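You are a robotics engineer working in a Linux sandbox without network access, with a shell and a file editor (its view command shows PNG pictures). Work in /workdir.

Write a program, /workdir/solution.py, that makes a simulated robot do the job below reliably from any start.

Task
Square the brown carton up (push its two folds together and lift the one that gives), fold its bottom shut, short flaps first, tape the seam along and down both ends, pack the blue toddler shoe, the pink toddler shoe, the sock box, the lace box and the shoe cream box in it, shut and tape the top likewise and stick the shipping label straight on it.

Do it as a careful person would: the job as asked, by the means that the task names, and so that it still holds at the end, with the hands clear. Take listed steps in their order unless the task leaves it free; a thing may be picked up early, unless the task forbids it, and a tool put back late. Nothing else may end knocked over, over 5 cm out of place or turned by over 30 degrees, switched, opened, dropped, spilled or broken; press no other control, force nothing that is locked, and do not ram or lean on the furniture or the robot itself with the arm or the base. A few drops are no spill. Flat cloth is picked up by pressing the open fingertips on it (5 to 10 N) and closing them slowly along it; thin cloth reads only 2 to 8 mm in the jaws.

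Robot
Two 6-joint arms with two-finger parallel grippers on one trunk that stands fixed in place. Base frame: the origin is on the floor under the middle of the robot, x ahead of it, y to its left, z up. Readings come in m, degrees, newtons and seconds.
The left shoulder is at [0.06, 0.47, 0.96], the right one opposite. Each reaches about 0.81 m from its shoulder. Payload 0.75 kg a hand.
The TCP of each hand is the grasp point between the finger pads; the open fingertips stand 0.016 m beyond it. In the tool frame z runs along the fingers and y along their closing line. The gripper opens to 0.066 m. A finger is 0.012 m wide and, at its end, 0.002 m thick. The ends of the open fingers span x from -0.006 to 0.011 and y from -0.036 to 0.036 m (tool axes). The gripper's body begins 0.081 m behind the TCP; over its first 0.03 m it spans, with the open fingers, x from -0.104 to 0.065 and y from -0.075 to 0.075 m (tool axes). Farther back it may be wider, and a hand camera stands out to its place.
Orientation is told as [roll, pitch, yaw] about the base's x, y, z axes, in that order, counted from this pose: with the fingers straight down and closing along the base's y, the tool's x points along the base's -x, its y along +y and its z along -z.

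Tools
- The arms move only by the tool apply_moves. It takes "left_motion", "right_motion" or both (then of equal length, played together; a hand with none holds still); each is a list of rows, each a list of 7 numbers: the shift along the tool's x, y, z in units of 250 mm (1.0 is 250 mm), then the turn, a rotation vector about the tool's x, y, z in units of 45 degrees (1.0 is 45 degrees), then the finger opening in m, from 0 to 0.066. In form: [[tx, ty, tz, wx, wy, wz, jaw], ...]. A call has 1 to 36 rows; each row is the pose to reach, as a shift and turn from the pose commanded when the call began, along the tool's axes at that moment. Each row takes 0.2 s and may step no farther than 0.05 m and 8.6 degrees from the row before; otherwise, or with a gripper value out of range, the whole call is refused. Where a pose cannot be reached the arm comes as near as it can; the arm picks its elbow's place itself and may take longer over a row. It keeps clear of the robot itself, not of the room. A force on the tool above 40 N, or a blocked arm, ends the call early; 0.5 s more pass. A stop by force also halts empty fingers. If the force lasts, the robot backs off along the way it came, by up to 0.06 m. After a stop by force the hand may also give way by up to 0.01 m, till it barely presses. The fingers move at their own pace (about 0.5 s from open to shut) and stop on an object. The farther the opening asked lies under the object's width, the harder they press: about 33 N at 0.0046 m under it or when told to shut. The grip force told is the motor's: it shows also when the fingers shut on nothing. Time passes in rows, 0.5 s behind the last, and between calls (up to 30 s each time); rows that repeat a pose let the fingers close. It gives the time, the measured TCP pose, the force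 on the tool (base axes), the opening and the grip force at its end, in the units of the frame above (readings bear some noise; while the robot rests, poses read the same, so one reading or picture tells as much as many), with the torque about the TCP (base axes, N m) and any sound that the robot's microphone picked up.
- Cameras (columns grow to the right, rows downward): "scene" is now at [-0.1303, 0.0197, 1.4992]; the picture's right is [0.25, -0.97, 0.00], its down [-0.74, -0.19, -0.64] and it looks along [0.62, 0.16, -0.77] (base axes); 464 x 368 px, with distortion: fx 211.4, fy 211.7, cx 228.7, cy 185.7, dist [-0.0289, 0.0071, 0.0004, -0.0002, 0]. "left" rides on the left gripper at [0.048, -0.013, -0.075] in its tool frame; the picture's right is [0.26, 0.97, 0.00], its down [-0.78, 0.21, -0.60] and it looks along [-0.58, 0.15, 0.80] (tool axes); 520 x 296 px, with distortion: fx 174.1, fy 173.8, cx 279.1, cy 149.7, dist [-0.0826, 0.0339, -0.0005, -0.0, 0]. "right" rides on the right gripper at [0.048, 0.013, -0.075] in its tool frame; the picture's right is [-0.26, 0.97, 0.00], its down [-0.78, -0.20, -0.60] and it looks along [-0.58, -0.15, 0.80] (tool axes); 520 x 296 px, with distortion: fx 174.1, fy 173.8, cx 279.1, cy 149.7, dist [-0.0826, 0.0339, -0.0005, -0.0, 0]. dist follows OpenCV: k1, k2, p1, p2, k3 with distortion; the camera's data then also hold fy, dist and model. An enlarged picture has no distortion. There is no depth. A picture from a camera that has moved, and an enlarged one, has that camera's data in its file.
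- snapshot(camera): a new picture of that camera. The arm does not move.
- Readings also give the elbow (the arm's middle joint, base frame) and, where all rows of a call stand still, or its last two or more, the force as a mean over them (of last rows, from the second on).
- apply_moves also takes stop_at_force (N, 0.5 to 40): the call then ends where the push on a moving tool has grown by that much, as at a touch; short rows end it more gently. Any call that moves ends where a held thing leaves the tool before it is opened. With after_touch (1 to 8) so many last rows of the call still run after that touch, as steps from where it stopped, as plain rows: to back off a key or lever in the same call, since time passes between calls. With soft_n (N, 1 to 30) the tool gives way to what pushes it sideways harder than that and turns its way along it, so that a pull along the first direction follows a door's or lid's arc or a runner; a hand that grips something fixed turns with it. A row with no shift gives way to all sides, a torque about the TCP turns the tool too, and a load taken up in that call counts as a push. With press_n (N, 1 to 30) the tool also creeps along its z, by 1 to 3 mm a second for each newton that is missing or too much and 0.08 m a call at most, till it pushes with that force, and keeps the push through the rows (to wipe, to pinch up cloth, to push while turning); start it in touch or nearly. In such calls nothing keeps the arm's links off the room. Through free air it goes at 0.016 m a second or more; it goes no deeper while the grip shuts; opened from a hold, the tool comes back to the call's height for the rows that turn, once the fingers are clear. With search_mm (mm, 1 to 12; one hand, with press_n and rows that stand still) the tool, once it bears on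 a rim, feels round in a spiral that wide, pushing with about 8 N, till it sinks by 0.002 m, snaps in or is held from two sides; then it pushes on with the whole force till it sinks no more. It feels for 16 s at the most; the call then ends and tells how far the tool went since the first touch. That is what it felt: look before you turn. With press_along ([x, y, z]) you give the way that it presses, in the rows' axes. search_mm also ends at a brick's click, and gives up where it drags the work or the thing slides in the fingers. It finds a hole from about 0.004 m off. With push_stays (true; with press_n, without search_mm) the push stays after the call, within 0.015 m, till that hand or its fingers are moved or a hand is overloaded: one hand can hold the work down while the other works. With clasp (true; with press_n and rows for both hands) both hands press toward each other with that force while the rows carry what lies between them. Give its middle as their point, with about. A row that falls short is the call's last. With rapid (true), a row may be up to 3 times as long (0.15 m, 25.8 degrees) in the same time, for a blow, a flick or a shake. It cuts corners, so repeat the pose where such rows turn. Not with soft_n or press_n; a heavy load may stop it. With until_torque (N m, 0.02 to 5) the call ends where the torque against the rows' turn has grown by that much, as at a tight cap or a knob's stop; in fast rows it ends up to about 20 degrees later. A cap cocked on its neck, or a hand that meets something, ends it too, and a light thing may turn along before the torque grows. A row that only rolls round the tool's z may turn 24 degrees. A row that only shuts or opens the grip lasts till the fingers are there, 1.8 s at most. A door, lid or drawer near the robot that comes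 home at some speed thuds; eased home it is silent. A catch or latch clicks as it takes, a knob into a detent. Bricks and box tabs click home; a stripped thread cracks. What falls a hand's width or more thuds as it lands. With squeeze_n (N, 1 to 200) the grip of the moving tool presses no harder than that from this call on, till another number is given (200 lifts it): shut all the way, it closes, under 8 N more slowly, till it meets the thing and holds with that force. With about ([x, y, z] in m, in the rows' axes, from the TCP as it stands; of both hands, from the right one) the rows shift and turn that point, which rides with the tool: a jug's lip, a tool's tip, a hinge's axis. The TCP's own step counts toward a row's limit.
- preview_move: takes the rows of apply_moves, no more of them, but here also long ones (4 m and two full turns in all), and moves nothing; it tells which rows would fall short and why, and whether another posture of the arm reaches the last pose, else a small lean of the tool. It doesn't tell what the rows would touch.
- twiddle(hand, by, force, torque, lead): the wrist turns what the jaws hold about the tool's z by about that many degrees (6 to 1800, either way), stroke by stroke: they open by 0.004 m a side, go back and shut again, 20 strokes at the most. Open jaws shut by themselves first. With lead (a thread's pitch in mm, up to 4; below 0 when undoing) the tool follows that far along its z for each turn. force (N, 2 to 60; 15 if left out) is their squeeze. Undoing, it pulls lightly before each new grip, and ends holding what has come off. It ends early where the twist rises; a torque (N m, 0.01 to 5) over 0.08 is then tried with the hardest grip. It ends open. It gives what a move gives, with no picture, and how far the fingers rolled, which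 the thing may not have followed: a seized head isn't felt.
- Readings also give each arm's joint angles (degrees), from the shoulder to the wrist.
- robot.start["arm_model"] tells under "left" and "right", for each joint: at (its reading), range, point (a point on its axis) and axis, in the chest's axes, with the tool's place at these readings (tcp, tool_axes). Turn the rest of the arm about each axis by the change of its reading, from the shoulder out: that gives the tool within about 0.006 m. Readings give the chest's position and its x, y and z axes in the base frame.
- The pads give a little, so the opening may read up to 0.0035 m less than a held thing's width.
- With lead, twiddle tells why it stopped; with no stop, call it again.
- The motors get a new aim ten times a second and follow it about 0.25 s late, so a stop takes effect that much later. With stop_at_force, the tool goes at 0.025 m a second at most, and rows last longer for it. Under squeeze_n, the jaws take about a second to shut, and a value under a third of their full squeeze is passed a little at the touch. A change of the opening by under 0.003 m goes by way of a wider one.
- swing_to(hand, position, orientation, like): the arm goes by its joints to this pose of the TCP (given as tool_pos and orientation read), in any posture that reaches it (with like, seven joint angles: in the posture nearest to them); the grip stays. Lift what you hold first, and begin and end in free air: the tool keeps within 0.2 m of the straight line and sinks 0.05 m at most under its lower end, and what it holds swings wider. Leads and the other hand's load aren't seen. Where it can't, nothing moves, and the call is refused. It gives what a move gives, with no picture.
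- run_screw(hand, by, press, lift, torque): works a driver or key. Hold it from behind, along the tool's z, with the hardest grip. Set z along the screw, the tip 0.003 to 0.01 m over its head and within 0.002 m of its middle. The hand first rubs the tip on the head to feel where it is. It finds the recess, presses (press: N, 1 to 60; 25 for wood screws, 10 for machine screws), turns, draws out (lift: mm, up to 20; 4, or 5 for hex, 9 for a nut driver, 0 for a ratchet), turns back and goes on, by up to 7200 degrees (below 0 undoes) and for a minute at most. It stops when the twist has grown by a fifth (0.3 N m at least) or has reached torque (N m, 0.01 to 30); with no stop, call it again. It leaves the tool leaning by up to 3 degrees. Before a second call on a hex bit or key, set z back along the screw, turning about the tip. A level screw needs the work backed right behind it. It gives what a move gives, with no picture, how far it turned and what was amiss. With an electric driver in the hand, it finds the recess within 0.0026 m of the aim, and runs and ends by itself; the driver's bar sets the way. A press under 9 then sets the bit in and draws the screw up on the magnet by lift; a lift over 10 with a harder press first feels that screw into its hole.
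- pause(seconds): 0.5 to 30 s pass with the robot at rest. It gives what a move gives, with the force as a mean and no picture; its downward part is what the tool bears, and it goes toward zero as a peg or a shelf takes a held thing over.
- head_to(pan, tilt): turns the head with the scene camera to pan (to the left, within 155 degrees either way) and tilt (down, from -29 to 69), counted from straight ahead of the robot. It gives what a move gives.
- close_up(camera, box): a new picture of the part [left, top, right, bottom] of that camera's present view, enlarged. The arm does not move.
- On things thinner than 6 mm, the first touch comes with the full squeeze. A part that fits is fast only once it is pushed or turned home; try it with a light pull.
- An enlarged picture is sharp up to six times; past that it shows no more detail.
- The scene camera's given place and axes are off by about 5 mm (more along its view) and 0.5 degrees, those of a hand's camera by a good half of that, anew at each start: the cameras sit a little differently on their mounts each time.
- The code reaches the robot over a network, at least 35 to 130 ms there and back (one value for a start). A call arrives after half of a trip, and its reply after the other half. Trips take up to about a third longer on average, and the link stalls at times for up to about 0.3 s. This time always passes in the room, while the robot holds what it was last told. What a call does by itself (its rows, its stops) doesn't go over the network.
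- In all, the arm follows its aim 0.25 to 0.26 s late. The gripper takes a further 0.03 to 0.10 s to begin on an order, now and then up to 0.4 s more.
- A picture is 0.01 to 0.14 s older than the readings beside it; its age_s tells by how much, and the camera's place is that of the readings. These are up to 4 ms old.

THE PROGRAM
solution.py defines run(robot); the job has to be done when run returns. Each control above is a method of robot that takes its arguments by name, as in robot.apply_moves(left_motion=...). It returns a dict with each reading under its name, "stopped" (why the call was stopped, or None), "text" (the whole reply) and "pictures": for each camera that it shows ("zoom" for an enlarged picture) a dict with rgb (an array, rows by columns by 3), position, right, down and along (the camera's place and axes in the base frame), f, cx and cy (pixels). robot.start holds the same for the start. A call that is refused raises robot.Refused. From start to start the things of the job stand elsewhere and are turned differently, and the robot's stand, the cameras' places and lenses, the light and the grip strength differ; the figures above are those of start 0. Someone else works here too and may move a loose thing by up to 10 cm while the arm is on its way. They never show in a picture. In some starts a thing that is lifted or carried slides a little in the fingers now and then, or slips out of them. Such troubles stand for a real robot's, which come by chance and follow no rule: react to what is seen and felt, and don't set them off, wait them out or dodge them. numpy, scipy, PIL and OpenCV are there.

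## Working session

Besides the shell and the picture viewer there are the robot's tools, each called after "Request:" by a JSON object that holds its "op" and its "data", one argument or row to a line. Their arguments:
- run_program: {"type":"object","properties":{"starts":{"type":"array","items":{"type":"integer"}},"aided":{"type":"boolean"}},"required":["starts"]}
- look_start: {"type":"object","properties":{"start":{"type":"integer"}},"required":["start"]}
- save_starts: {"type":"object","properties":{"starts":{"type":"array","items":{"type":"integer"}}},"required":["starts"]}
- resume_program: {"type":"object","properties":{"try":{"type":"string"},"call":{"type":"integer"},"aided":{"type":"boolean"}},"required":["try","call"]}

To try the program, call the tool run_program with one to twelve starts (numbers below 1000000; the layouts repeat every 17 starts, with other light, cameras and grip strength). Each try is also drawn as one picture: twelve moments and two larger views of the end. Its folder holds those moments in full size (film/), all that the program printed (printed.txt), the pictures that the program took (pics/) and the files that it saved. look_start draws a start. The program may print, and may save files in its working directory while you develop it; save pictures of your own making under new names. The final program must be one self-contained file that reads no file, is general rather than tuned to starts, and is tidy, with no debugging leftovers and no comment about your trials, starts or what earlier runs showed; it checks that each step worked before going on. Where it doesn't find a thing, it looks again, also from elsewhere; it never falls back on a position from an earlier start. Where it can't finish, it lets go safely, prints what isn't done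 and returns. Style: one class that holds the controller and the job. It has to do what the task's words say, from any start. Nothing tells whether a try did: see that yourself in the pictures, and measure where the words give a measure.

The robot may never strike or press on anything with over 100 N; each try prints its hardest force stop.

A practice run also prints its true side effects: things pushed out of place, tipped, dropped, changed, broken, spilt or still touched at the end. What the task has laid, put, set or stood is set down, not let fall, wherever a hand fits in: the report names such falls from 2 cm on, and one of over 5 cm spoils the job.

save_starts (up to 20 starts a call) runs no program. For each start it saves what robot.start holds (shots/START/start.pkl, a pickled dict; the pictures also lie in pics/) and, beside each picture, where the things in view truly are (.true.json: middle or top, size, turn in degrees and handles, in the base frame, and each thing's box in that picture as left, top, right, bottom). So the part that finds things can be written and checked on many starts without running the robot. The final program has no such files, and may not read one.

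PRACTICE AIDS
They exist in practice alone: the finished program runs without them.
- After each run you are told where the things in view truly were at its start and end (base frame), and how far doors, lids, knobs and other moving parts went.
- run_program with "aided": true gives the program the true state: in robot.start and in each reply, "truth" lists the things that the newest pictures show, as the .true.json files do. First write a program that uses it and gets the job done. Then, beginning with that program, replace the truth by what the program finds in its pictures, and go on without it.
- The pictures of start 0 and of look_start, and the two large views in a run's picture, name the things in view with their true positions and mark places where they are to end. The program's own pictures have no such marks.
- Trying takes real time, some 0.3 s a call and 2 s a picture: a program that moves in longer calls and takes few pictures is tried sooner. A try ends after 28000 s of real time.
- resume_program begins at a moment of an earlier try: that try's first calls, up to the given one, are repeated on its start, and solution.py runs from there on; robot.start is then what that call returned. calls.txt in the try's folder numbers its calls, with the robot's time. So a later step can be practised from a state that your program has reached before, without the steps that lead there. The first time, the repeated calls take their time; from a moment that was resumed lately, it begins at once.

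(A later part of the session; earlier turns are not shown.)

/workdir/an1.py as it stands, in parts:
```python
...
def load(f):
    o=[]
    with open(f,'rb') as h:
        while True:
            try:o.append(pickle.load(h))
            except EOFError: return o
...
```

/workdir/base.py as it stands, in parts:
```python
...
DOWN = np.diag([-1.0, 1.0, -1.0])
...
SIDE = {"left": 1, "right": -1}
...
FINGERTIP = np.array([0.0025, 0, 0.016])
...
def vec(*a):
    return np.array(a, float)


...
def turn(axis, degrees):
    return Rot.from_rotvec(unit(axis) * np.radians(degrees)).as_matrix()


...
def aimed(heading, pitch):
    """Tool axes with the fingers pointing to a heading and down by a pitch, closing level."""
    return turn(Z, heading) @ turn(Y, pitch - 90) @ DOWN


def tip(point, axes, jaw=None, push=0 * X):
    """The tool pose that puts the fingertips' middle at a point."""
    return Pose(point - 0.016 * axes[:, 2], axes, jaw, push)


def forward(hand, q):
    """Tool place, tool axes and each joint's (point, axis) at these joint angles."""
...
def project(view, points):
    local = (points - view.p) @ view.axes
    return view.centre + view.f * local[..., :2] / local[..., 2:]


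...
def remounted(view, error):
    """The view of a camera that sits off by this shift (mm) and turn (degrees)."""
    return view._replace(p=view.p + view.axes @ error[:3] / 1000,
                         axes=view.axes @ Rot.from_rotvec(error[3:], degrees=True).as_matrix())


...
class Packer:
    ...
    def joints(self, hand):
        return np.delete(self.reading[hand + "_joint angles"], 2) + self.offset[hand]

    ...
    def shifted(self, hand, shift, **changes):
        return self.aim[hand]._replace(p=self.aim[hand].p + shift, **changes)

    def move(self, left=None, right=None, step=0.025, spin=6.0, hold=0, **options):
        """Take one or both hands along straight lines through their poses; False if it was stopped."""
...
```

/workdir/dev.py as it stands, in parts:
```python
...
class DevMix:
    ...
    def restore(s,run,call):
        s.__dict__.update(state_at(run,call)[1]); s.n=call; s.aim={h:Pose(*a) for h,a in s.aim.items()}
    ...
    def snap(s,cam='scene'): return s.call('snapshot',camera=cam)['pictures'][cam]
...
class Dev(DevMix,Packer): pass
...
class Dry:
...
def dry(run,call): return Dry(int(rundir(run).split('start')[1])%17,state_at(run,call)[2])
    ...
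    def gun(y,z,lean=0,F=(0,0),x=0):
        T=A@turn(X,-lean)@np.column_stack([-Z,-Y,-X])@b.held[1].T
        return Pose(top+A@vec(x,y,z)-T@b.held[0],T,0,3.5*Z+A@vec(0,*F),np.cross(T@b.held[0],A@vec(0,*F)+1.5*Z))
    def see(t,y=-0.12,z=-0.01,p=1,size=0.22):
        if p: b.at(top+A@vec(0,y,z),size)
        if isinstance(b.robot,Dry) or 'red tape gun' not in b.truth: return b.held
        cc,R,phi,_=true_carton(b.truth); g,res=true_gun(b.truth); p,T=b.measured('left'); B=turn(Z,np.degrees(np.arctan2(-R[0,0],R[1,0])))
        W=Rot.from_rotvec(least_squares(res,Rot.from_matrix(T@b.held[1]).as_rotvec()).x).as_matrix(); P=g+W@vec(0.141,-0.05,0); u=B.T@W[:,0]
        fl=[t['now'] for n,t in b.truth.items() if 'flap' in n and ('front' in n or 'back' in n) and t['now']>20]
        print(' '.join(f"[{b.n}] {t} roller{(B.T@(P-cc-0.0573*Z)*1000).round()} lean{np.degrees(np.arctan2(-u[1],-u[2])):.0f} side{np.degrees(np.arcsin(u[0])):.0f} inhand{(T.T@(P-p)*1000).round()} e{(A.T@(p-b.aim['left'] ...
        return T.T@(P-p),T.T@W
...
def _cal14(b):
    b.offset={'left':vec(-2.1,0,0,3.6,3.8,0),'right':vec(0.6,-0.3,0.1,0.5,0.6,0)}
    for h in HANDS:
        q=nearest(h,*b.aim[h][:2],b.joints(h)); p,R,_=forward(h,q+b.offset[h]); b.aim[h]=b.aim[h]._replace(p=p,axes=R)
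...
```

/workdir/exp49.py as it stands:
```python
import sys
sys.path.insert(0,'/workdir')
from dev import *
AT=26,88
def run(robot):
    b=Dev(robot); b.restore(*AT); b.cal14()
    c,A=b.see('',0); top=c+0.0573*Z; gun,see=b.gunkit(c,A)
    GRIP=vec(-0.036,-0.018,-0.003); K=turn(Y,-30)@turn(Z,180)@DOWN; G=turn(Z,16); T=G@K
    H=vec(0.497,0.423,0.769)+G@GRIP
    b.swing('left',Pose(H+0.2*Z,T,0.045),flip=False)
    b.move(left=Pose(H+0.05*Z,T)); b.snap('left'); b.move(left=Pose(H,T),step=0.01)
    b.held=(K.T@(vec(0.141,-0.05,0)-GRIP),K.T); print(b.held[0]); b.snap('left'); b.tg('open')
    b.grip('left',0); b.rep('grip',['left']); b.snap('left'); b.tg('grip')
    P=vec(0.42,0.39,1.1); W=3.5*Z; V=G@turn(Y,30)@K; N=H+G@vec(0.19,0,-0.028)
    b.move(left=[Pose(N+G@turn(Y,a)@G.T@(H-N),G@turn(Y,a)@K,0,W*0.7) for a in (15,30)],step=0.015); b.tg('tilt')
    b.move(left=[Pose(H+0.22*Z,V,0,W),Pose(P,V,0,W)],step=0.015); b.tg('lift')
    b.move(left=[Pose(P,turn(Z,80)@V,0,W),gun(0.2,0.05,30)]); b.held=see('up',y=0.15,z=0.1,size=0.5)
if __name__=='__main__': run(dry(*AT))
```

```bash
cd /workdir && cat > t3.py <<'EOF'
from dev import *; from lay import truth
from multiprocessing import Pool
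def job(a):
    s,m=a
    room,S,D=pickle.load(open(f'runs/050_start{s}/cal.pkl','rb'))
    pre=[]
    for h,q,v,px,sn in D:
        p,R,js=forward(h,q); pre.append(vec(*[-np.cross(a,p-0.12*R[:,2]-0.02*R[:,0]-o)[2] for o,a in js]))
    def res(x):
        o=[]
        for (h,q,v,px,sn),L in zip(D,pre):
            k=h=='left'; e=x[19:25] if k else x[25:31]; dq=np.r_[x[6:11] if k else x[11:16],0]; t=x[16:19].copy(); b=0*X
            if m=='tool': t=t+e[:3]
            if m=='flex': dq=dq+L*e*3
            if m=='play': dq=dq+np.tanh(L/.003)*e/3
            if m=='hyst': dq=dq+sn*e/3
            if m=='gain': dq=dq+(q-vec(45,0,90,0,60,0))*e/100
            if m=='sin': dq=dq+np.sin(np.radians(q))*e
            if m=='cos': dq=dq+np.cos(np.radians(q))*e
            p,R,_=forward(h,q+dq); P=p+R@(FINGERTIP+t/1000)
            if m=='base': s0=vec(.06,.47*SIDE[h],.96); P=P+e[:3]/1000+np.cross(np.radians(e[3:])/3*(1,1,0),P-s0)
            o.append((project(remounted(v,x[:6]),P)-px)/v.f*np.linalg.norm(P-v.p)*1000)
        return np.r_[np.ravel(o),x/np.r_[5,5,8,.5,.5,.5,[1.5,1,1,3,3]*2,[3]*15]]
    r=least_squares(res,np.zeros(31),loss='soft_l1',max_nfev=12); r=least_squares(res,r.x,loss='cauchy',f_scale=2,max_nfev=12); e=r.fun[:2*len(D)]
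    f=lambda v:' '.join(f'{a:.1f}' for a in v)
    return f"{s} {m}: {f(r.x[:6])} | {f(r.x[6:11])} | {f(r.x[11:16])} | {f(r.x[16:19])} | {f(r.x[19:25])} | {f(r.x[25:])} || med {np.median(abs(e)):.2f} cost {r.cost:.0f} out {(abs(e)>4).sum()}"
if __name__=='__main__':
    for l in Pool(8).map(job,[(s,m) for s in (14,3) for m in ('-','tool','flex','play','hyst','gain','sin','cos','base')]): print(l)
EOF
nproc; time OMP_NUM_THREADS=1 python3 t3.py
```

```text
2
14 -: 5.0 5.5 -5.2 -0.4 -0.6 -0.5 | -1.6 -0.4 0.3 3.5 3.2 | 0.5 -0.0 -0.1 0.5 0.8 | 0.9 0.2 -0.6 | 0.0 0.0 0.0 0.0 0.0 0.0 | 0.0 0.0 0.0 0.0 0.0 0.0 || med 0.64 cost 94 out 0
14 tool: 5.1 5.7 -5.2 -0.4 -0.6 -0.5 | -1.6 -0.4 0.3 3.5 3.2 | 0.5 -0.0 -0.1 0.5 0.9 | 0.6 0.1 -0.4 | 0.2 -0.0 -0.1 -0.0 0.0 0.0 | 0.4 0.1 -0.3 0.0 0.0 0.0 || med 0.67 cost 94 out 0
14 flex: 3.7 3.2 -5.8 -0.6 -0.5 -0.5 | -1.7 -0.5 1.3 4.0 3.5 | 0.5 0.0 0.3 0.8 1.0 | 1.1 0.2 -1.4 | 0.0 0.1 -1.1 1.3 -1.9 -0.1 | 0.0 0.1 -0.5 0.8 -1.9 -0.1 || med 0.54 cost 76 out 0
14 play: 4.5 6.0 -4.6 -0.4 -0.5 -0.5 | -1.6 -0.2 0.2 3.8 3.3 | 0.5 0.0 -0.0 0.7 0.9 | 0.7 0.1 -0.4 | 0.0 -0.6 0.5 1.0 -0.2 -0.4 | 0.0 0.1 -0.0 1.0 -0.2 -0.8 || med 0.56 cost 85 out 1
14 hyst: 5.1 6.3 -5.4 -0.3 -0.6 -0.4 | -1.6 -0.4 0.3 3.5 3.2 | 0.5 -0.0 -0.0 0.4 0.8 | 1.0 0.2 -0.5 | 0.1 -0.0 0.0 -0.0 0.1 -0.8 | 0.1 -0.2 -0.1 0.0 0.1 -1.0 || med 0.61 cost 91 out 0
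14 gain: 2.9 10.9 -5.4 -0.1 -0.4 -0.5 | -1.5 -0.6 0.5 4.0 3.3 | 0.6 -0.1 0.3 0.6 0.6 | 0.8 0.2 0.2 | 0.2 -0.5 -0.4 -1.7 0.7 -0.1 | 0.6 -0.7 -0.3 -0.6 0.7 0.9 || med 0.53 cost 73 out 0
14 sin: 3.4 8.7 -5.1 -0.3 -0.4 -0.5 | -1.7 -0.4 0.2 4.1 2.8 | 0.3 -0.0 0.0 0.7 0.0 | 0.9 0.2 0.3 | 0.1 -0.0 0.1 -1.3 0.8 2.6 | 0.3 -0.2 0.1 -0.6 0.9 2.6 || med 0.56 cost 73 out 0
14 cos: 3.9 8.3 -6.3 -0.2 -0.5 -0.5 | -1.3 -0.6 0.3 3.0 3.6 | 0.9 -0.6 0.0 0.3 1.1 | 1.3 0.2 -0.4 | -0.4 0.2 0.1 0.8 -0.6 -14.6 | -0.5 0.5 0.0 0.4 -0.6 -29.9 || med 0.43 cost 67 out 0
14 base: 2.9 4.2 -6.5 -0.4 -0.4 -0.4 | -1.4 -0.2 0.2 3.5 3.1 | 0.4 0.3 -0.2 0.5 0.7 | 0.9 0.2 -0.1 | 2.0 1.9 0.2 -0.9 -0.4 -0.0 | -1.5 -0.8 1.3 0.6 -0.7 0.0 || med 0.63 cost 89 out 0
3 -: 5.3 1.6 1.4 0.0 -0.2 -0.1 | 0.1 0.4 0.1 -3.1 2.4 | -0.7 0.4 -0.2 5.0 -1.3 | 0.7 0.3 -0.2 | 0.0 0.0 0.0 0.0 0.0 0.0 | 0.0 0.0 0.0 0.0 0.0 0.0 || med 0.69 cost 154 out 6
3 tool: 5.6 1.3 1.4 0.0 -0.2 -0.2 | 0.1 0.3 0.1 -3.1 2.4 | -0.6 0.4 -0.3 4.9 -1.2 | 0.5 0.2 -0.2 | 0.4 0.1 0.5 -0.0 -0.0 0.0 | 0.1 0.0 -0.7 0.0 0.0 0.0 || med 0.67 cost 153 out 7
3 flex: 6.1 1.6 1.3 -0.0 -0.3 -0.2 | 0.1 0.2 -0.1 -2.8 2.5 | -0.7 -0.2 0.2 5.1 -1.3 | 0.8 0.4 0.0 | -0.0 0.1 0.4 2.1 -2.4 -0.1 | -0.0 0.3 -0.2 0.5 -0.9 -0.1 || med 0.67 cost 146 out 6
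3 play: 5.7 1.8 1.8 0.0 -0.3 -0.1 | 0.1 0.2 0.1 -2.9 2.5 | -0.7 0.2 -0.1 5.1 -1.3 | 0.7 0.3 0.0 | -0.0 0.6 0.2 0.6 -0.0 -1.2 | 0.0 0.6 -0.3 0.4 -0.1 -1.0 || med 0.70 cost 152 out 6
3 hyst: 5.7 1.3 0.7 0.0 -0.3 -0.1 | 0.1 0.4 0.1 -3.1 2.5 | -0.7 0.2 -0.2 5.0 -1.3 | 0.7 0.3 -0.4 | 0.0 -0.0 0.0 -0.0 0.1 0.1 | -0.0 0.3 -0.0 0.3 0.1 0.5 || med 0.62 cost 151 out 6
3 gain: 5.6 5.3 1.7 0.3 -0.3 -0.1 | 0.3 -0.1 0.7 -2.9 2.2 | -0.6 0.2 -0.1 5.2 -1.3 | 0.7 0.3 0.3 | 0.4 -0.8 -1.0 -1.2 0.1 3.5 | 0.0 -0.1 -0.1 -0.6 0.2 1.7 || med 0.61 cost 135 out 7
3 sin: 6.7 4.7 -0.3 0.2 -0.4 -0.1 | -0.1 0.2 0.2 -2.9 1.8 | -0.7 -0.0 0.0 5.2 -1.7 | 0.7 0.3 0.3 | 0.5 -0.1 0.1 -0.7 1.0 11.9 | 0.2 0.2 0.0 -0.4 0.5 2.4 || med 0.62 cost 139 out 6
3 cos: 4.5 3.9 0.6 0.2 -0.2 -0.2 | 0.4 -0.5 0.4 -3.5 2.5 | -0.4 0.0 -0.1 4.5 -1.3 | 0.9 0.1 0.3 | -0.4 0.5 0.3 0.8 -0.2 -19.5 | -0.4 0.1 0.1 0.8 0.0 -11.9 || med 0.59 cost 137 out 6
3 base: 5.8 1.1 -1.5 0.1 -0.3 -0.1 | 0.3 0.0 -0.2 -3.1 2.3 | -0.6 0.6 -0.2 4.9 -1.5 | 0.7 0.2 0.4 | 0.2 2.8 -0.7 0.6 0.4 -0.0 | -1.0 -0.8 2.9 0.9 -0.6 0.0 || med 0.63 cost 145 out 7
real	1m34.543s
user	3m2.539s
sys	0m1.331s
```

```bash
cd /workdir; sed -i "s/vec(-2.1,0,0,3.6,3.8,0)/vec(-1.6,-0.4,0.3,3.5,3.2,0)/; s/vec(0.6,-0.3,0.1,0.5,0.6,0)/vec(0.5,0,-0.1,0.5,0.8,0)/; s/M14=.*/M14=vec(5,5.5,-5.2,-0.4,-0.6,-0.5)/" dev.py; for r in 031 033 035; do tail -n +3 runs/${r}_start14/printed.txt | cut -c1-150; done
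```

```text
[103] pre roller[ -27 -166 -70] lean-8 side-4 inhand[178 53 154] e[-1 -1 -2] F[-5 5 -7] M[-0 -0.1 -0 ] w0.0216 box[-0 0 -0] [90.3, 89.7]
[104] touch roller[ 6 -144 -80] lean-7 side1 inhand[173 50 159] e[ 2 0 -5] F[ 6 -5 -3] M[ 0 -0 0] w0.0216 box[ 0 -0 -0] [90.3, 89.7]
[105] press roller[ 8 -144 -81] lean-5 side1 inhand[170 47 163] e[ 0 -1 -4] F[ 5 -7 -2] M[-0.5 -0.1 0.1] w0.0216 box[ 0 -0 -0] [90.3, 89.7]
[108] up roller[ 6 -143 -59] lean-5 side1 inhand[171 45 161] e[ 1 2 -2] F[-2 -2 -8] M[-0.5 -0.1 0.1] w0.0216 box[ 0 -0 -0] [90.3, 89.7]
None
[109] press roller[ 4 -143 -62] lean-3 side1 inhand[173 40 160] e[ 3 1 -3] F[ 5 -8 -4] M[-0.8 -0.1 0.1] w0.0218 box[ 0 -0 -0] [90.3, 89.7]
[111] up roller[ 3 -144 -43] lean-3 side0 inhand[174 36 161] e[ 2 4 -3] F[-3 -1 -8] M[-0.7 -0.1 0.1] w0.0218 box[ 0 -0 -0] [90.3, 89.7]
None
[112] press roller[ 5 -145 -46] lean0 side-0 inhand[173 25 163] e[ 5 7 -3] F[ 6 -8 -2] M[-0.8 -0.1 0.1] w0.0227 box[ 0 -0 -0] [90.3, 89.7]
[114] up roller[ 6 -143 -21] lean0 side0 inhand[172 24 164] e[ 5 11 2] F[-6 -1 -8] M[-0.8 -0.1 0.1] w0.0229 box[ 0 -0 -0] [90.3, 89.7]
None
[116] up2 roller[ 13 -143 -1] lean0 side1 inhand[172 29 163] e[ 8 15 2] F[-6 3 -8] M[-0.1 -0.1 0 ] w0.0223 box[ 0 -0 -0] [90.3, 89.7]
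!! 124 heard rip, rip
[124] top roller[ 2 -26 12] lean9 side-0 inhand[165 38 162] e[ 0 4 -2] F[ 5 -2 5] M[-0.1 -0 0.1] w0.0216 box[ 0 -0 0] [90.3, 90.3]
[54.  1. 75.  0. 62. 12.]
!! 125 heard rip, rip
[125] top roller[ 1 18 13] lean26 side0 inhand[156 28 160] e[-0 4 -7] F[-5 -2 -1] M[-0.2 0 0 ] w0.0216 box[ 1 -0 -0] [90.3, 90.3]
[30.  1. 79. 29. 64. -8.]
!! 126 heard rip, rip, rip
[128] top roller[-2 73 13] lean41 side-0 inhand[151 21 157] e[-1 5 -6] F[-4 -4 -2] M[-0.4 0 0.1] w0.0216 box[ 1 -0 -0] [90.3, 90.3]
[ 11.  12.  75.  49.  76. -22.]
!! 129 heard rip, rip
[130] top roller[ -4 123 12] lean56 side0 inhand[150 16 155] e[-2 6 -6] F[-4 -3 -1] M[-0.4 0.1 0 ] w0.0218 box[ 1 -0 -0] [90.3, 90.3]
[ -1.  28.  63.  60.  87. -23.]
[132] edge roller[ -5 141 -37] lean57 side-2 inhand[149 31 151] e[ 5 -9 -10] F[ 2 5 -4] M[ 0.7 -0.1 0.1] w0.0221 box[ 1 -0 -0] [90.3, 90.3]
[135] down roller[ -3 141 -76] lean57 side-3 inhand[148 30 150] e[ 6 -12 -3] F[ 0 3 -2] M[ 0.7 -0 -0.1] w0.0221 box[ 1 -0 -0] [90.3, 90.3]
[ -2.  38.  65.  64.  87. -33.]
[137] 52 roller[ -4 141 -87] lean47 side-3 inhand[148 33 153] e[ 4 -12 -10] F[ 6 6 -5] M[ 0.3 -0.1 0 ] w0.0221 box[ 1 -0 -0] [90.3, 90.3]
None
[138] 42 roller[ -3 154 -83] lean37 side-2 inhand[149 35 154] e[ 2 -1 -6] F[ 5 8 -2] M[ 0.4 -0.1 -0.1] w0.0221 box[ 1 -0 -0] [90.3, 90.2]
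None
[139] 32 roller[ -2 167 -78] lean27 side-1 inhand[153 36 155] e[0 6 0] F[5 8 0] M[ 0.4 -0 -0.2] w0.0221 box[ 1 -0 -0] [90.3, 90.2]
None
[140] 22 roller[ -4 181 -69] lean17 side-1 inhand[159 38 154] e[-1 11 10] F[ 5 10 5] M[ 0.4 0 -0.1] w0.0221 box[ 1 -0 -0] [90.3, 90.2]
None
[131] free roller[ -8 159 -7] lean63 side-1 inhand[151 24 151] e[-0 -1 -8] F[-2 -4 -4] M[ 0.4 0.1 -0 ] w0.0216 box[0 0 0] [90.3, 90.3]
[132] touch roller[ 3 142 -13] lean65 side0 inhand[149 23 153] e[ 2 1 -6] F[ 7 9 -4] M[ 0.3 -0 -0 ] w0.0216 box[0 0 0] [90.3, 90.3]
[134] 2 roller[ -0 141 -27] lean64 side-1 inhand[150 26 150] e[ 2 -2 -7] F[ 2 5 -3] M[ 0.6 -0 -0.1] w0.0218 box[0 0 0] [90.3, 90.2]
[136] 3 roller[ -2 141 -35] lean64 side-2 inhand[150 28 148] e[ 1 -4 -3] F[ 1 2 -2] M[ 0.6 -0 -0.1] w0.0218 box[0 0 0] [90.3, 90.2]
[138] 4 roller[ -0 141 -47] lean63 side-1 inhand[148 31 150] e[ 1 -6 -2] F[ 0 4 -2] M[ 0.7 -0 -0.1] w0.0221 box[0 0 0] [90.3, 90.2]
[140] 5 roller[ -2 141 -57] lean63 side-3 inhand[150 32 147] e[ 3 -6 -1] F[-1 4 -2] M[ 0.7 -0 -0 ] w0.0221 box[0 0 0] [90.3, 90.2]
[142] 6 roller[ -2 141 -72] lean62 side-3 inhand[148 38 147] e[ 4 -10 -2] F[-0 4 -2] M[ 0.7 -0.1 -0 ] w0.0227 box[0 0 0] [90.3, 90.2]
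[144] 8 roller[ -6 142 -89] lean60 side-4 inhand[149 46 144] e[ 5 -14 -2] F[ 0 5 -2] M[ 1 -0 -0.2] w0.0229 box[0 0 0] [90.3, 90.2]
[145] 55 roller[ -7 141 -92] lean51 side-5 inhand[150 48 145] e[ 5 -13 -7] F[ 7 9 -5] M[ 0.7 -0.1 -0.1] w0.0231 box[0 0 0] [90.3, 90.2]
[146] 45 roller[ -3 151 -87] lean41 side-3 inhand[149 51 147] e[ 3 -6 -3] F[ 5 11 -2] M[ 0.5 -0.1 0 ] w0.0231 box[0 0 0] [90.3, 90.2]
[147] 38 roller[ -3 159 -83] lean35 side-3 inhand[152 51 148] e[1 2 2] F[ 4 13 0] M[ 0.7 -0.1 -0.1] w0.0231 box[0 0 0] [90.3, 90.2]
```

```bash
cd /workdir && sed 's/GRIP=vec(-0.036,-0.018,-0.003)/GRIP=vec(-0.054,-0.018,-0.003)/; s/T,0.045)/T,0.054)/' exp49.py > solution.py && python3 solution.py
```

```text
[88] l[0.349 0.268 1.03 ] e[-1 0 -1] F[ 0 0 -2] w0.0655 r[0.379 0.12 0.957] e[0 0 7] F[ 2 2 12] w0.0659
[88]  c[0.357 0.112 0.881] yaw-44 ax[ 0.  0. -1.] bbf=90 bw=92 fbf=90 lbf=90 lw=88 rbf=90 rw=88
  swing l [  19   -3  118  -25   43 -128]
[0.17  0.032 0.095]
[95] grip l[0.419 0.395 0.756] e[-31 4 -10] F[ 0 0 -2] w0.0
```

Request:
{"op": "resume_program", "data": {
  "try": "026_start14",
  "call": 88,
  "aided": true
}}

```text
start 14: the program ran to its end; ended at 165 s after 14 calls; force stops 0; side effects: pk carton back bottom is still touched; pk carton front bottom is still touched; pk gun is still touched; picture: runs/051_start14/film.png
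truly, at the start (base frame, m): blue toddler shoe middle [0.444, -0.457, 0.781], turned 1.0 degrees; brown carton inside top [0.405, 0.13, 0.828], turned -90.0 degrees; pink toddler shoe middle [0.594, -0.331, 0.781], turned -108.0 degrees; sock box middle [0.459, -0.301, 0.756], turned 68.0 degrees; lace box middle [0.327, -0.352, 0.752], turned -81.0 degrees; shoe cream box middle [0.485, -0.392, 0.757], turned -89.0 degrees; shipping label middle [0.685, 0.235, 0.815], turned -90.0 degrees; brown carton back bottom flap middle [0.356, -0.04, 0.752], turned to 0.0 degrees (shut 90.0, open 0.0); brown carton front bottom flap middle [0.356, 0.13, 0.742], turned to 0.0 degrees (shut 90.0, open 0.0); brown carton right wall middle [0.455, -0.08, 0.745], turned to 2.0 degrees (shut 90.0, open 0.0); brown carton right bottom flap middle [0.36, -0.08, 0.745], turned to -0.0 degrees (shut 90.0, open 0.0); brown carton left bottom flap middle [0.36, 0.17, 0.749], turned to 0.0 degrees (shut 90.0, open 0.0); brown carton back wall middle [0.455, -0.04, 0.752], turned to 178.0 degrees (shut 90.0, open 0.0); brown carton left wall middle [0.455, 0.17, 0.749], turned to 2.0 degrees (shut 90.0, open 0.0); brown carton back top flap middle [0.554, -0.04, 0.752], turned to 0.0 degrees (shut 90.0, open 0.0); brown carton front top flap middle [0.554, 0.13, 0.742], turned to 0.0 degrees (shut 90.0, open 0.0)
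truly, at the end (base frame, m): brown carton middle [0.297, 0.174, 0.881], turned -134.0 degrees; blue toddler shoe middle [0.444, -0.457, 0.781], turned 1.0 degrees; brown carton inside top [0.359, 0.114, 0.931], turned -134.0 degrees; pink toddler shoe middle [0.594, -0.331, 0.781], turned -108.0 degrees; sock box middle [0.459, -0.301, 0.756], turned 68.0 degrees; lace box middle [0.327, -0.352, 0.752], turned -81.0 degrees; shoe cream box middle [0.485, -0.392, 0.757], turned -89.0 degrees; shipping label middle [0.685, 0.235, 0.815], turned -90.0 degrees; brown carton back bottom flap middle [0.386, 0.079, 0.937], turned to 90.3 degrees (shut 90.0, open 0.0); brown carton left bottom flap middle [0.414, 0.173, 0.933], turned to 90.0 degrees (shut 90.0, open 0.0); brown carton front bottom flap middle [0.328, 0.144, 0.937], turned to 89.8 degrees (shut 90.0, open 0.0); red tape gun middle [0.536, 0.273, 1.126], turned -102.0 degrees; brown carton back wall middle [0.417, 0.049, 0.881], turned to 92.3 degrees (shut 90.0, open 0.0); brown carton right bottom flap middle [0.3, 0.05, 0.933], turned to 90.0 degrees (shut 90.0, open 0.0); brown carton left wall middle [0.445, 0.203, 0.881], turned to 87.7 degrees (shut 90.0, open 0.0); brown carton right wall middle [0.269, 0.02, 0.881], turned to 87.7 degrees (shut 90.0, open 0.0)
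truly, parts that move: brown carton back bottom flap turns from 90 (shut) to 0 (open) degrees: 0 at the start, 0 to 90.3 on the way, 90.3 at the end; brown carton front bottom flap turns from 90 (shut) to 0 (open) degrees: 0 at the start, 0 to 89.9 on the way, 89.8 at the end; brown carton right wall turns from 90 (shut) to 0 (open) degrees: 2 at the start, 2 to 87.7 on the way, 87.7 at the end; brown carton right bottom flap turns from 90 (shut) to 0 (open) degrees: -0 at the start, -0 to 90 on the way, 90 at the end; brown carton left bottom flap turns from 90 (shut) to 0 (open) degrees: 0 at the start, 0 to 90 on the way, 90 at the end; brown carton back wall turns from 90 (shut) to 0 (open) degrees: 178 at the start, 92.3 to 178 on the way, 92.3 at the end; brown carton left wall turns from 90 (shut) to 0 (open) degrees: 2 at the start, 2 to 87.7 on the way, 87.7 at the end; brown carton back top flap turns from 90 (shut) to 0 (open) degrees: 0 at the start, 0 to 0 on the way, 0 at the end
[88] l[0.349 0.268 1.03 ] e[-1 0 -1] F[ 0 -1 -3] w0.0655 r[0.379 0.12 0.957] e[0 0 7] F[ 2 2 12] w0.0659
[88]  c[0.357 0.112 0.881] yaw-44 ax[ 0.  0. -1.] bbf=90 bw=92 fbf=90 lbf=90 lw=88 rbf=90 rw=88
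[0.17  0.032 0.095]
[94] open roller[0.646 0.416 0.769] u[0.96 0.29 0. ] w[ 0. -0. 1.] inhand[173. 34. 93.] [ 46. 0. -173.] fit0
[95] grip l[0.449 0.393 0.764] e[-1 3 -2] F[-3 1 3] w0.0227
[96] grip roller[0.647 0.414 0.769] u[0.96 0.29 0. ] w[ 0. -0. 1.] inhand[173. 36. 93.] [ 46. 0. -174.] fit0
[97] tilt roller[0.667 0.406 0.767] u[ 0.85 0.2 -0.49] w[0.48 0.11 0.87] inhand[175. 46. 87.] [-45. 1. 171.] fit0
[98] lift roller[0.574 0.388 0.961] u[ 0.66 0.15 -0.73] w[0.71 0.17 0.68] inhand[148. 43. 132.] [-70. 1. 163.] fit0
[101] up roller[ 57 220 45] lean28 side16 inhand[130 46 139] e[ 2 2 -8] F[ 5 4 -2] M[ 0.3 0.2 -0 ] w0.0218 box[ 0 0 -0] [90.3, 89.8]
```

```bash
cd /workdir && python3 mont.py - 2 520 -4:
```

```text
/workdir/runs/051_start14 4 (832, 1040, 3)
```

View /workdir/pics/a.png

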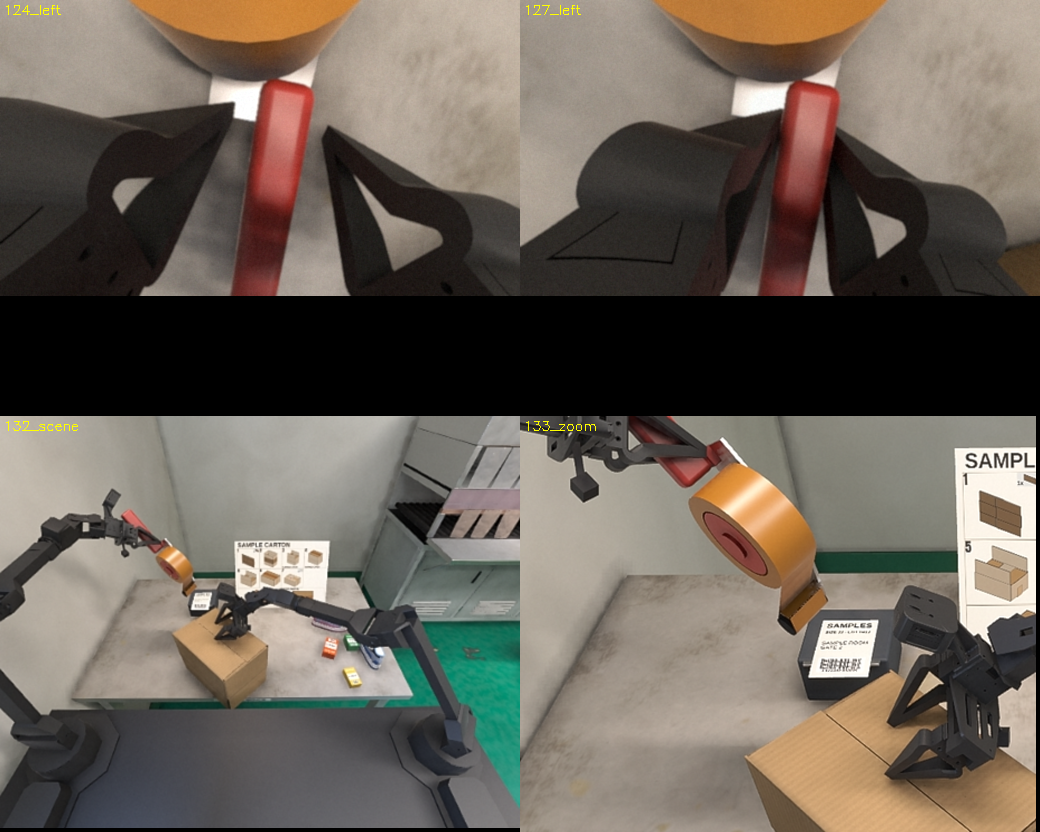

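```bash
cd /workdir && cp solution.py exp51.py && cat > solution.py <<'EOF'
import sys
sys.path.insert(0,'/workdir')
from dev import *
AT=51,101
def run(robot):
    b=Dev(robot); b.restore(*AT)
    c,A=b.see('',0); top=c+0.0573*Z; gun,see=b.gunkit(c,A)
    if isinstance(robot,Dry): b.held=(turn(Y,-17)@b.held[0],turn(Y,-17)@b.held[1])
    b.held=see('up',p=0)
    L=-50
    b.move(left=[gun(0,0.03,0),gun(-0.16,0.03,-20),gun(-0.165,-0.02,-35)]); b.held=see('over',p=0)
    b.move(left=gun(-0.16,-0.055,L)); b.held=see('pre',size=0.6); print(b.joints('left').round())
    b.move(left=gun(-0.141,-0.055,L),step=0.005); see('touch',p=0)
    z=-0.055
    for F in (3,5,7,7):
        b.move(left=gun(-0.141,z,L,F=(F,0)),step=0.005); z+=0.012
        b.move(left=gun(-0.141,z,L,F=(F,0)),step=0.005); see(F,p=0)
    b.move(left=[gun(-0.141,0.0,-45,F=(5,0)),gun(-0.138,0.012,-30,F=(2,0)),gun(-0.125,0.016,-15,F=(1,0))],step=0.004,spin=4); see('edge',p=0)
    b.move(left=[gun(-0.12,0.0125,-10,F=(1,-7)),gun(-0.085,0.0125,0,F=(1,-7))],step=0.005); see('top')
    b.move(right=[b.shifted('right',0.02*Z,push=0*Z),tip(top+A@vec(0.06,0.0,0.02),aimed(95,40),0)]); b.move(right=tip(top+A@vec(0.065,0.0,0),aimed(95,40),0,-12*Z))
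    for y,l in ((0,20),(0.12,55)):
        b.move(left=gun(y,0.012,l,F=(1,-7)),step=0.006); see('top',y=y-0.03,p=y>0.05,size=0.45)
    b.move(left=[gun(0.13,0.013,60),gun(0.143,0.012,65),gun(0.146,0,72)],step=0.004,spin=4); see('hop',p=0); print(b.joints('left').round())
    z=-0.003
    for F in (3,5,7,7):
        b.move(left=gun(0.141,z,72,F=(-F,0)),step=0.005); z-=0.013
        b.move(left=gun(0.141,z,72,F=(-F,0)),step=0.005); see(F,p=z<-0.05,y=0.2,size=0.45)
if __name__=='__main__': run(dry(*AT))
EOF
python3 solution.py 2>&1 | tail -4
```

```text
                 ~~~~~~~~~~~^^^^^^^^^^^^^^^^^^^^^^^^^^^^^^^^^^^^^^
  File "/workdir/base.py", line 239, in orders
    raise RuntimeError(f"the {hand} arm cannot follow its way at {np.round(pose.p, 3)} {np.round(before)} {q}")
RuntimeError: the left arm cannot follow its way at [ 0.13  -0.128  0.984] [100.  57.  27. -60.  96.  30.] None
```

```bash
cd /workdir && ls runs/051_start14/film; python3 -c "
import cv2; im=cv2.imread('runs/051_start14/film.png'); print(im.shape); h=im.shape[0]; cv2.imwrite('pics/a.png',im[int(h*0.55):])"
```

```text
00_144s.png
01_144s.png
02_144s.png
03_144s.png
04_152s.png
05_152s.png
06_165s.png
07_165s.png
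08_165s.png
09_165s.png
10_165s.png
11_165s.png
(1000, 1280, 3)
```

View /workdir/pics/a.png

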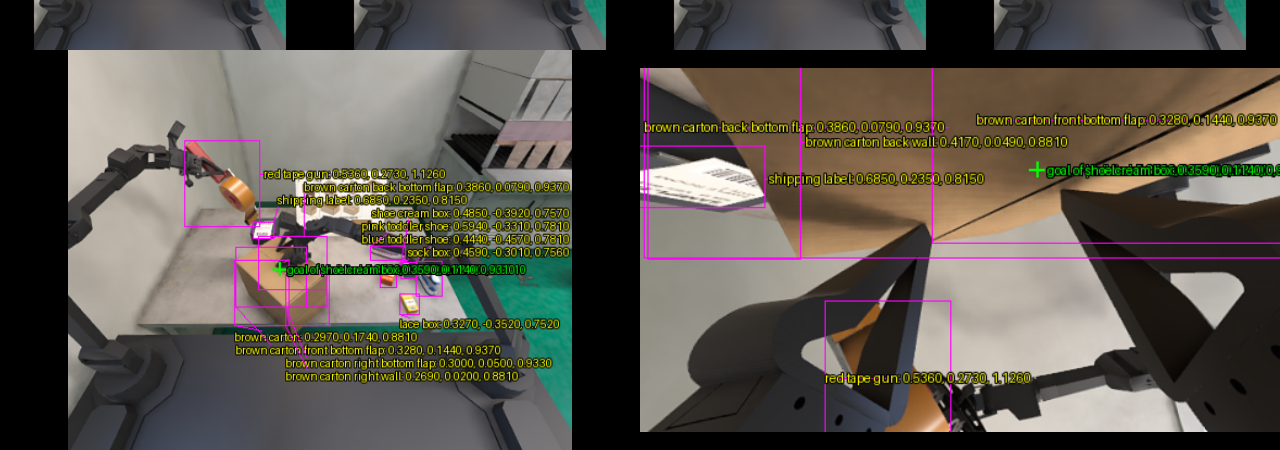

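```bash
cd /workdir && cat > t4.py <<'EOF'
from dev import *
def gun(top,A,sl,y,z,lean):
    K=turn(Y,-sl)@turn(Z,180)@DOWN; h0=K.T@vec(0.195,-0.032,0.003)
    T=A@turn(X,-lean)@np.column_stack([-Z,-Y,-X])@K
    return top+A@vec(0,y,z)-T@h0,T
for xy in ((0.357,0.112),(0.36,0.14),(0.39,0.12),(0.39,0.15)):
  for az in (46,38,30):
    o=f'{xy} az{az}'
    for sl in (35,50):
      for zt in (0.938,0.855):
        A=turn(Z,az-90); o+=' |'
        for a in ((-0.16,-0.055,-50),(0.15,0,72)):
            p,T=gun(vec(*xy,zt),A,sl,*a); w=p-0.2*T[:,2]; o+=f' {np.linalg.norm(w-(0.06,0.47,0.96)):.3f}'
    p,T=gun(vec(*xy,zt),A,40,-0.16,-0.055,-50); print(o,p-0.2*T[:,2])
EOF
python3 t4.py
```

```text
(0.357, 0.112) az46 | 0.566 0.499 | 0.558 0.488 | 0.614 0.551 | 0.603 0.539 [-0.049 -0.092  0.983]
(0.357, 0.112) az38 | 0.515 0.552 | 0.506 0.542 | 0.564 0.603 | 0.552 0.593 [-0.073 -0.033  0.983]
(0.357, 0.112) az30 | 0.462 0.602 | 0.452 0.593 | 0.512 0.653 | 0.499 0.643 [-0.089  0.028  0.983]
(0.36, 0.14) az46 | 0.538 0.506 | 0.530 0.496 | 0.586 0.558 | 0.575 0.547 [-0.046 -0.064  0.983]
(0.36, 0.14) az38 | 0.488 0.557 | 0.478 0.548 | 0.537 0.608 | 0.524 0.598 [-0.07  -0.005  0.983]
(0.36, 0.14) az30 | 0.435 0.606 | 0.424 0.597 | 0.485 0.656 | 0.471 0.646 [-0.086  0.056  0.983]
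(0.39, 0.12) az46 | 0.553 0.532 | 0.544 0.522 | 0.601 0.584 | 0.590 0.573 [-0.016 -0.084  0.983]
(0.39, 0.12) az38 | 0.500 0.585 | 0.491 0.576 | 0.550 0.636 | 0.537 0.626 [-0.04  -0.025  0.983]
(0.39, 0.12) az30 | 0.445 0.635 | 0.435 0.626 | 0.496 0.685 | 0.482 0.676 [-0.056  0.036  0.983]
(0.39, 0.15) az46 | 0.524 0.537 | 0.515 0.527 | 0.572 0.588 | 0.560 0.578 [-0.016 -0.054  0.983]
(0.39, 0.15) az38 | 0.471 0.588 | 0.461 0.579 | 0.521 0.639 | 0.508 0.629 [-0.04   0.005  0.983]
(0.39, 0.15) az30 | 0.417 0.636 | 0.406 0.627 | 0.467 0.686 | 0.453 0.677 [-0.056  0.066  0.983]
```

```bash
cd /workdir && python3 - <<'EOF'
s=open('solution.py').read()
s=s.replace("AT=51,101","AT=51,96").replace("""    if isinstance(robot,Dry): b.held=(turn(Y,-17)@b.held[0],turn(Y,-17)@b.held[1])
""","""    K=turn(Y,-30)@turn(Z,180)@DOWN; G=turn(Z,16); H=b.aim['left'].p; W=3.5*Z; b.snap()
    up=lambda a,dz=0:Pose(H+Z*(0.205*cs(a)[1]+0.026*(cs(a)[0]-1)+dz)-G[:,0]*a/1500,G@turn(Y,a)@K,0,W*0.7)
    b.move(left=[up(a) for a in (15,30,45,55)],step=0.015); b.tg('tilt')
    b.move(left=up(55,0.08),step=0.015); b.tg('lift'); print(b.joints('left').round())
    b.move(left=gun(0.2,0.03,10,x=-0.08))
""")
open('solution.py','w').write(s)
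EOF
python3 solution.py 2>&1 | tail -4
```

```text
[96]  c[0.357 0.112 0.881] yaw-44 ax[ 0.  0. -1.] bbf=90 bw=92 fbf=90 lbf=90 rbf=90 rw=88
[   8.   16.   81.   11.  104. -154.]
[102.  44.  60. -74.  77.  47.]
[ -8.  29.  86.  87.  77. -40.]
```

Request:
{"op": "resume_program", "data": {
  "try": "051_start14",
  "call": 96,
  "aided": true
}}

```text
start 14: the program ran to its end; ended at 225 s after 38 calls; force stops 0; side effects: pk carton back bottom is still touched; pk gun is still touched; picture: runs/052_start14/film.png
truly, at the start (base frame, m): blue toddler shoe middle [0.444, -0.457, 0.781], turned 1.0 degrees; brown carton inside top [0.405, 0.13, 0.828], turned -90.0 degrees; pink toddler shoe middle [0.594, -0.331, 0.781], turned -108.0 degrees; sock box middle [0.459, -0.301, 0.756], turned 68.0 degrees; lace box middle [0.327, -0.352, 0.752], turned -81.0 degrees; shoe cream box middle [0.485, -0.392, 0.757], turned -89.0 degrees; shipping label middle [0.685, 0.235, 0.815], turned -90.0 degrees; brown carton back bottom flap middle [0.356, -0.04, 0.752], turned to 0.0 degrees (shut 90.0, open 0.0); brown carton front bottom flap middle [0.356, 0.13, 0.742], turned to 0.0 degrees (shut 90.0, open 0.0); brown carton right wall middle [0.455, -0.08, 0.745], turned to 2.0 degrees (shut 90.0, open 0.0); brown carton right bottom flap middle [0.36, -0.08, 0.745], turned to -0.0 degrees (shut 90.0, open 0.0); brown carton left bottom flap middle [0.36, 0.17, 0.749], turned to 0.0 degrees (shut 90.0, open 0.0); brown carton back wall middle [0.455, -0.04, 0.752], turned to 178.0 degrees (shut 90.0, open 0.0); brown carton left wall middle [0.455, 0.17, 0.749], turned to 2.0 degrees (shut 90.0, open 0.0); brown carton back top flap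 middle [0.554, -0.04, 0.752], turned to 0.0 degrees (shut 90.0, open 0.0); brown carton front top flap middle [0.554, 0.13, 0.742], turned to 0.0 degrees (shut 90.0, open 0.0)
truly, at the end (base frame, m): brown carton middle [0.346, 0.215, 0.881], turned -132.0 degrees; blue toddler shoe middle [0.444, -0.457, 0.781], turned 1.0 degrees; brown carton inside top [0.41, 0.157, 0.931], turned -132.0 degrees; pink toddler shoe middle [0.594, -0.331, 0.781], turned -108.0 degrees; sock box middle [0.459, -0.301, 0.756], turned 68.0 degrees; lace box middle [0.327, -0.352, 0.752], turned -81.0 degrees; shoe cream box middle [0.485, -0.392, 0.757], turned -89.0 degrees; shipping label middle [0.685, 0.235, 0.815], turned -90.0 degrees; brown carton right bottom flap middle [0.354, 0.091, 0.933], turned to 90.0 degrees (shut 90.0, open 0.0); brown carton back bottom flap middle [0.439, 0.123, 0.937], turned to 90.3 degrees (shut 90.0, open 0.0); red tape gun middle [0.536, 0.276, 1.001], turned -136.0 degrees; brown carton back wall middle [0.471, 0.095, 0.881], turned to 92.3 degrees (shut 90.0, open 0.0); brown carton right wall middle [0.324, 0.06, 0.881], turned to 87.7 degrees (shut 90.0, open 0.0); brown carton front bottom flap middle [0.378, 0.186, 0.937], turned to 90.0 degrees (shut 90.0, open 0.0); brown carton left wall middle [0.493, 0.249, 0.881], turned to 87.7 degrees (shut 90.0, open 0.0); brown carton left bottom flap middle [0.463, 0.218, 0.933], turned to 90.0 degrees (shut 90.0, open 0.0)
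truly, parts that move: brown carton back bottom flap turns from 90 (shut) to 0 (open) degrees: 0 at the start, 0 to 90.3 on the way, 90.3 at the end; brown carton front bottom flap turns from 90 (shut) to 0 (open) degrees: 0 at the start, 0 to 90 on the way, 90 at the end; brown carton right wall turns from 90 (shut) to 0 (open) degrees: 2 at the start, 2 to 87.7 on the way, 87.7 at the end; brown carton right bottom flap turns from 90 (shut) to 0 (open) degrees: -0 at the start, -0 to 90 on the way, 90 at the end; brown carton left bottom flap turns from 90 (shut) to 0 (open) degrees: 0 at the start, 0 to 90 on the way, 90 at the end; brown carton back wall turns from 90 (shut) to 0 (open) degrees: 178 at the start, 92.3 to 178 on the way, 92.3 at the end; brown carton left wall turns from 90 (shut) to 0 (open) degrees: 2 at the start, 2 to 87.7 on the way, 87.7 at the end; brown carton back top flap turns from 90 (shut) to 0 (open) degrees: 0 at the start, 0 to 0 on the way, 0 at the end
33] lean8 side2 inhand[158 47 101] e[ 0 2 -2] F[ 3 4 -2] M[ 0.1 -0 -0.1] w0.0218 box[ 0 0 -0] [90.3, 89.8]
[101] over roller[ -43 -169 -28] lean-36 side-11 inhand[180 44 69] e[-2 -2 -5] F[-4 8 -6] M[-0.2 -0 0 ] w0.0218 box[ 1 -0 -0] [90.3, 89.8]
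[104] pre roller[ -2 -158 -57] lean-50 side-0 inhand[180 44 69] e[ 0 2 -2] F[ 1 -2 -2] M[-0.2 0 0.1] w0.0218 box[ 1 -0 -0] [90.3, 89.8]
[101.  41.  72. -82.  70.  60.]
[105] touch roller[ -3 -141 -61] lean-51 side-1 inhand[180 45 69] e[-0 -2 -8] F[ 4 -9 -7] M[-0.3 0 0.1] w0.0218 box[ 2 0 -0] [90.3, 89.8]
[107] 3 roller[ -0 -142 -52] lean-50 side-0 inhand[180 42 71] e[ 1 -1 -11] F[ 0 -3 -8] M[-0.6 -0 -0.1] w0.0218 box[ 2 0 -0] [90.3, 89.8]
!! 108 heard rip
[109] 5 roller[ -2 -142 -42] lean-50 side-1 inhand[181 38 69] e[ 1 -0 -9] F[ 1 -6 -7] M[-0.8 -0.1 -0.2] w0.0221 box[ 2 0 -0] [90.3, 89.8]
!! 111 heard rip
[111] 7 roller[ -2 -143 -33] lean-49 side-2 inhand[182 35 69] e[ 5 8 -11] F[ 0 -5 -9] M[-0.8 -0.1 -0 ] w0.0223 box[ 2 8 -0] [90.3, 89.7]
[113] 7 roller[ -2 -143 -20] lean-49 side-2 inhand[181 35 69] e[ 6 9 -12] F[ 0 -5 -8] M[-0.8 -0 -0.1] w0.0223 box[ 2 8 -0] [90.3, 89.7]
!! 114 heard rip
[115] edge roller[ -2 -130 12] lean-15 side-1 inhand[179 43 70] e[ 2 1 -6] F[ 5 -5 -4] M[ 0.1 -0.1 0 ] w0.0218 box[ 2 8 -0] [90.3, 89.7]
!! 116 heard rip
[117] top roller[ -6 -137 4] lean9 side-1 inhand[181 22 72] e[ -3 -17 -7] F[ 3 -9 -0] M[-0.8 -0 0.1] w0.0235 box[ 2 8 -0] [90.3, 89.7]
!! 120 heard rip, rip
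[120] top roller[ -7 -81 13] lean25 side-0 inhand[180 25 75] e[-0 1 -4] F[ 1 -1 2] M[-0.1 -0.1 0.1] w0.0231 box[ 7 67 0] [90.3, 90.0]
!! 121 heard rip, rip, rip, rip, rip, rip
[123] top roller[-2 51 13] lean59 side-2 inhand[178 27 75] e[-0 2 -8] F[-3 -3 -1] M[-0.1 -0.1 0.1] w0.0231 box[ 7 67 -0] [90.3, 90.0]
!! 124 heard rip
[124] hop roller[ 7 78 12] lean75 side-1 inhand[175 42 76] e[ 2 -0 5] F[-3 -4 0] M[-0.4 0.1 -0.1] w0.0216 box[ 7 67 -0] [90.3, 90.0]
[ -6.  25.  95.  94.  71. -42.]
!! 125 heard rip
[126] 3 roller[10 56 13] lean79 side-1 inhand[176 31 79] e[ 7 -10 7] F[1 1 3] M[-0.8 0.2 0 ] w0.0223 box[ 7 67 -0] [90.3, 90.0]
[128] 5 roller[ 8 46 12] lean83 side-2 inhand[179 20 77] e[ 8 -15 7] F[1 0 4] M[-0.9 0.1 0 ] w0.0231 box[ 7 67 -0] [90.3, 90.0]
!! 129 heard rip
[130] 7 roller[ 4 36 13] lean87 side-3 inhand[181 10 76] e[ 11 -22 8] F[1 1 5] M[-1.1 0 0.2] w0.0239 box[ 7 67 -0] [90.3, 90.0]
[133] 7 roller[ 1 35 14] lean90 side-4 inhand[182 -2 72] e[ 12 -21 9] F[1 2 5] M[-1.3 0 0.2] w0.0252 box[ 7 67 -0] [90.3, 90.0]
```

```bash
cd /workdir && tail -n +8 runs/052_start14/printed.txt | cut -c1-150; python3 mont.py - 2 620 -4:
```

```text
[104] pre roller[ -2 -158 -57] lean-50 side-0 inhand[180 44 69] e[ 0 2 -2] F[ 1 -2 -2] M[-0.2 0 0.1] w0.0218 box[ 1 -0 -0] [90.3, 89.8]
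[101.  41.  72. -82.  70.  60.]
[105] touch roller[ -3 -141 -61] lean-51 side-1 inhand[180 45 69] e[-0 -2 -8] F[ 4 -9 -7] M[-0.3 0 0.1] w0.0218 box[ 2 0 -0] [90.3, 89.8]
[107] 3 roller[ -0 -142 -52] lean-50 side-0 inhand[180 42 71] e[ 1 -1 -11] F[ 0 -3 -8] M[-0.6 -0 -0.1] w0.0218 box[ 2 0 -0] [90.3, 89.8]
!! 108 heard rip
[109] 5 roller[ -2 -142 -42] lean-50 side-1 inhand[181 38 69] e[ 1 -0 -9] F[ 1 -6 -7] M[-0.8 -0.1 -0.2] w0.0221 box[ 2 0 -0] [90.3, 89.8]
!! 111 heard rip
[111] 7 roller[ -2 -143 -33] lean-49 side-2 inhand[182 35 69] e[ 5 8 -11] F[ 0 -5 -9] M[-0.8 -0.1 -0 ] w0.0223 box[ 2 8 -0] [90.3, 89.7]
[113] 7 roller[ -2 -143 -20] lean-49 side-2 inhand[181 35 69] e[ 6 9 -12] F[ 0 -5 -8] M[-0.8 -0 -0.1] w0.0223 box[ 2 8 -0] [90.3, 89.7]
!! 114 heard rip
[115] edge roller[ -2 -130 12] lean-15 side-1 inhand[179 43 70] e[ 2 1 -6] F[ 5 -5 -4] M[ 0.1 -0.1 0 ] w0.0218 box[ 2 8 -0] [90.3, 89.7]
!! 116 heard rip
[117] top roller[ -6 -137 4] lean9 side-1 inhand[181 22 72] e[ -3 -17 -7] F[ 3 -9 -0] M[-0.8 -0 0.1] w0.0235 box[ 2 8 -0] [90.3, 89.7]
!! 120 heard rip, rip
[120] top roller[ -7 -81 13] lean25 side-0 inhand[180 25 75] e[-0 1 -4] F[ 1 -1 2] M[-0.1 -0.1 0.1] w0.0231 box[ 7 67 0] [90.3, 90.0]
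!! 121 heard rip, rip, rip, rip, rip, rip
[123] top roller[-2 51 13] lean59 side-2 inhand[178 27 75] e[-0 2 -8] F[-3 -3 -1] M[-0.1 -0.1 0.1] w0.0231 box[ 7 67 -0] [90.3, 90.0]
!! 124 heard rip
[124] hop roller[ 7 78 12] lean75 side-1 inhand[175 42 76] e[ 2 -0 5] F[-3 -4 0] M[-0.4 0.1 -0.1] w0.0216 box[ 7 67 -0] [90.3, 90.0]
[ -6.  25.  95.  94.  71. -42.]
!! 125 heard rip
[126] 3 roller[10 56 13] lean79 side-1 inhand[176 31 79] e[ 7 -10 7] F[1 1 3] M[-0.8 0.2 0 ] w0.0223 box[ 7 67 -0] [90.3, 90.0]
[128] 5 roller[ 8 46 12] lean83 side-2 inhand[179 20 77] e[ 8 -15 7] F[1 0 4] M[-0.9 0.1 0 ] w0.0231 box[ 7 67 -0] [90.3, 90.0]
!! 129 heard rip
[130] 7 roller[ 4 36 13] lean87 side-3 inhand[181 10 76] e[ 11 -22 8] F[1 1 5] M[-1.1 0 0.2] w0.0239 box[ 7 67 -0] [90.3, 90.0]
[133] 7 roller[ 1 35 14] lean90 side-4 inhand[182 -2 72] e[ 12 -21 9] F[1 2 5] M[-1.3 0 0.2] w0.0252 box[ 7 67 -0] [90.3, 90.0]
/workdir/runs/052_start14 4 (992, 1240, 3)
```

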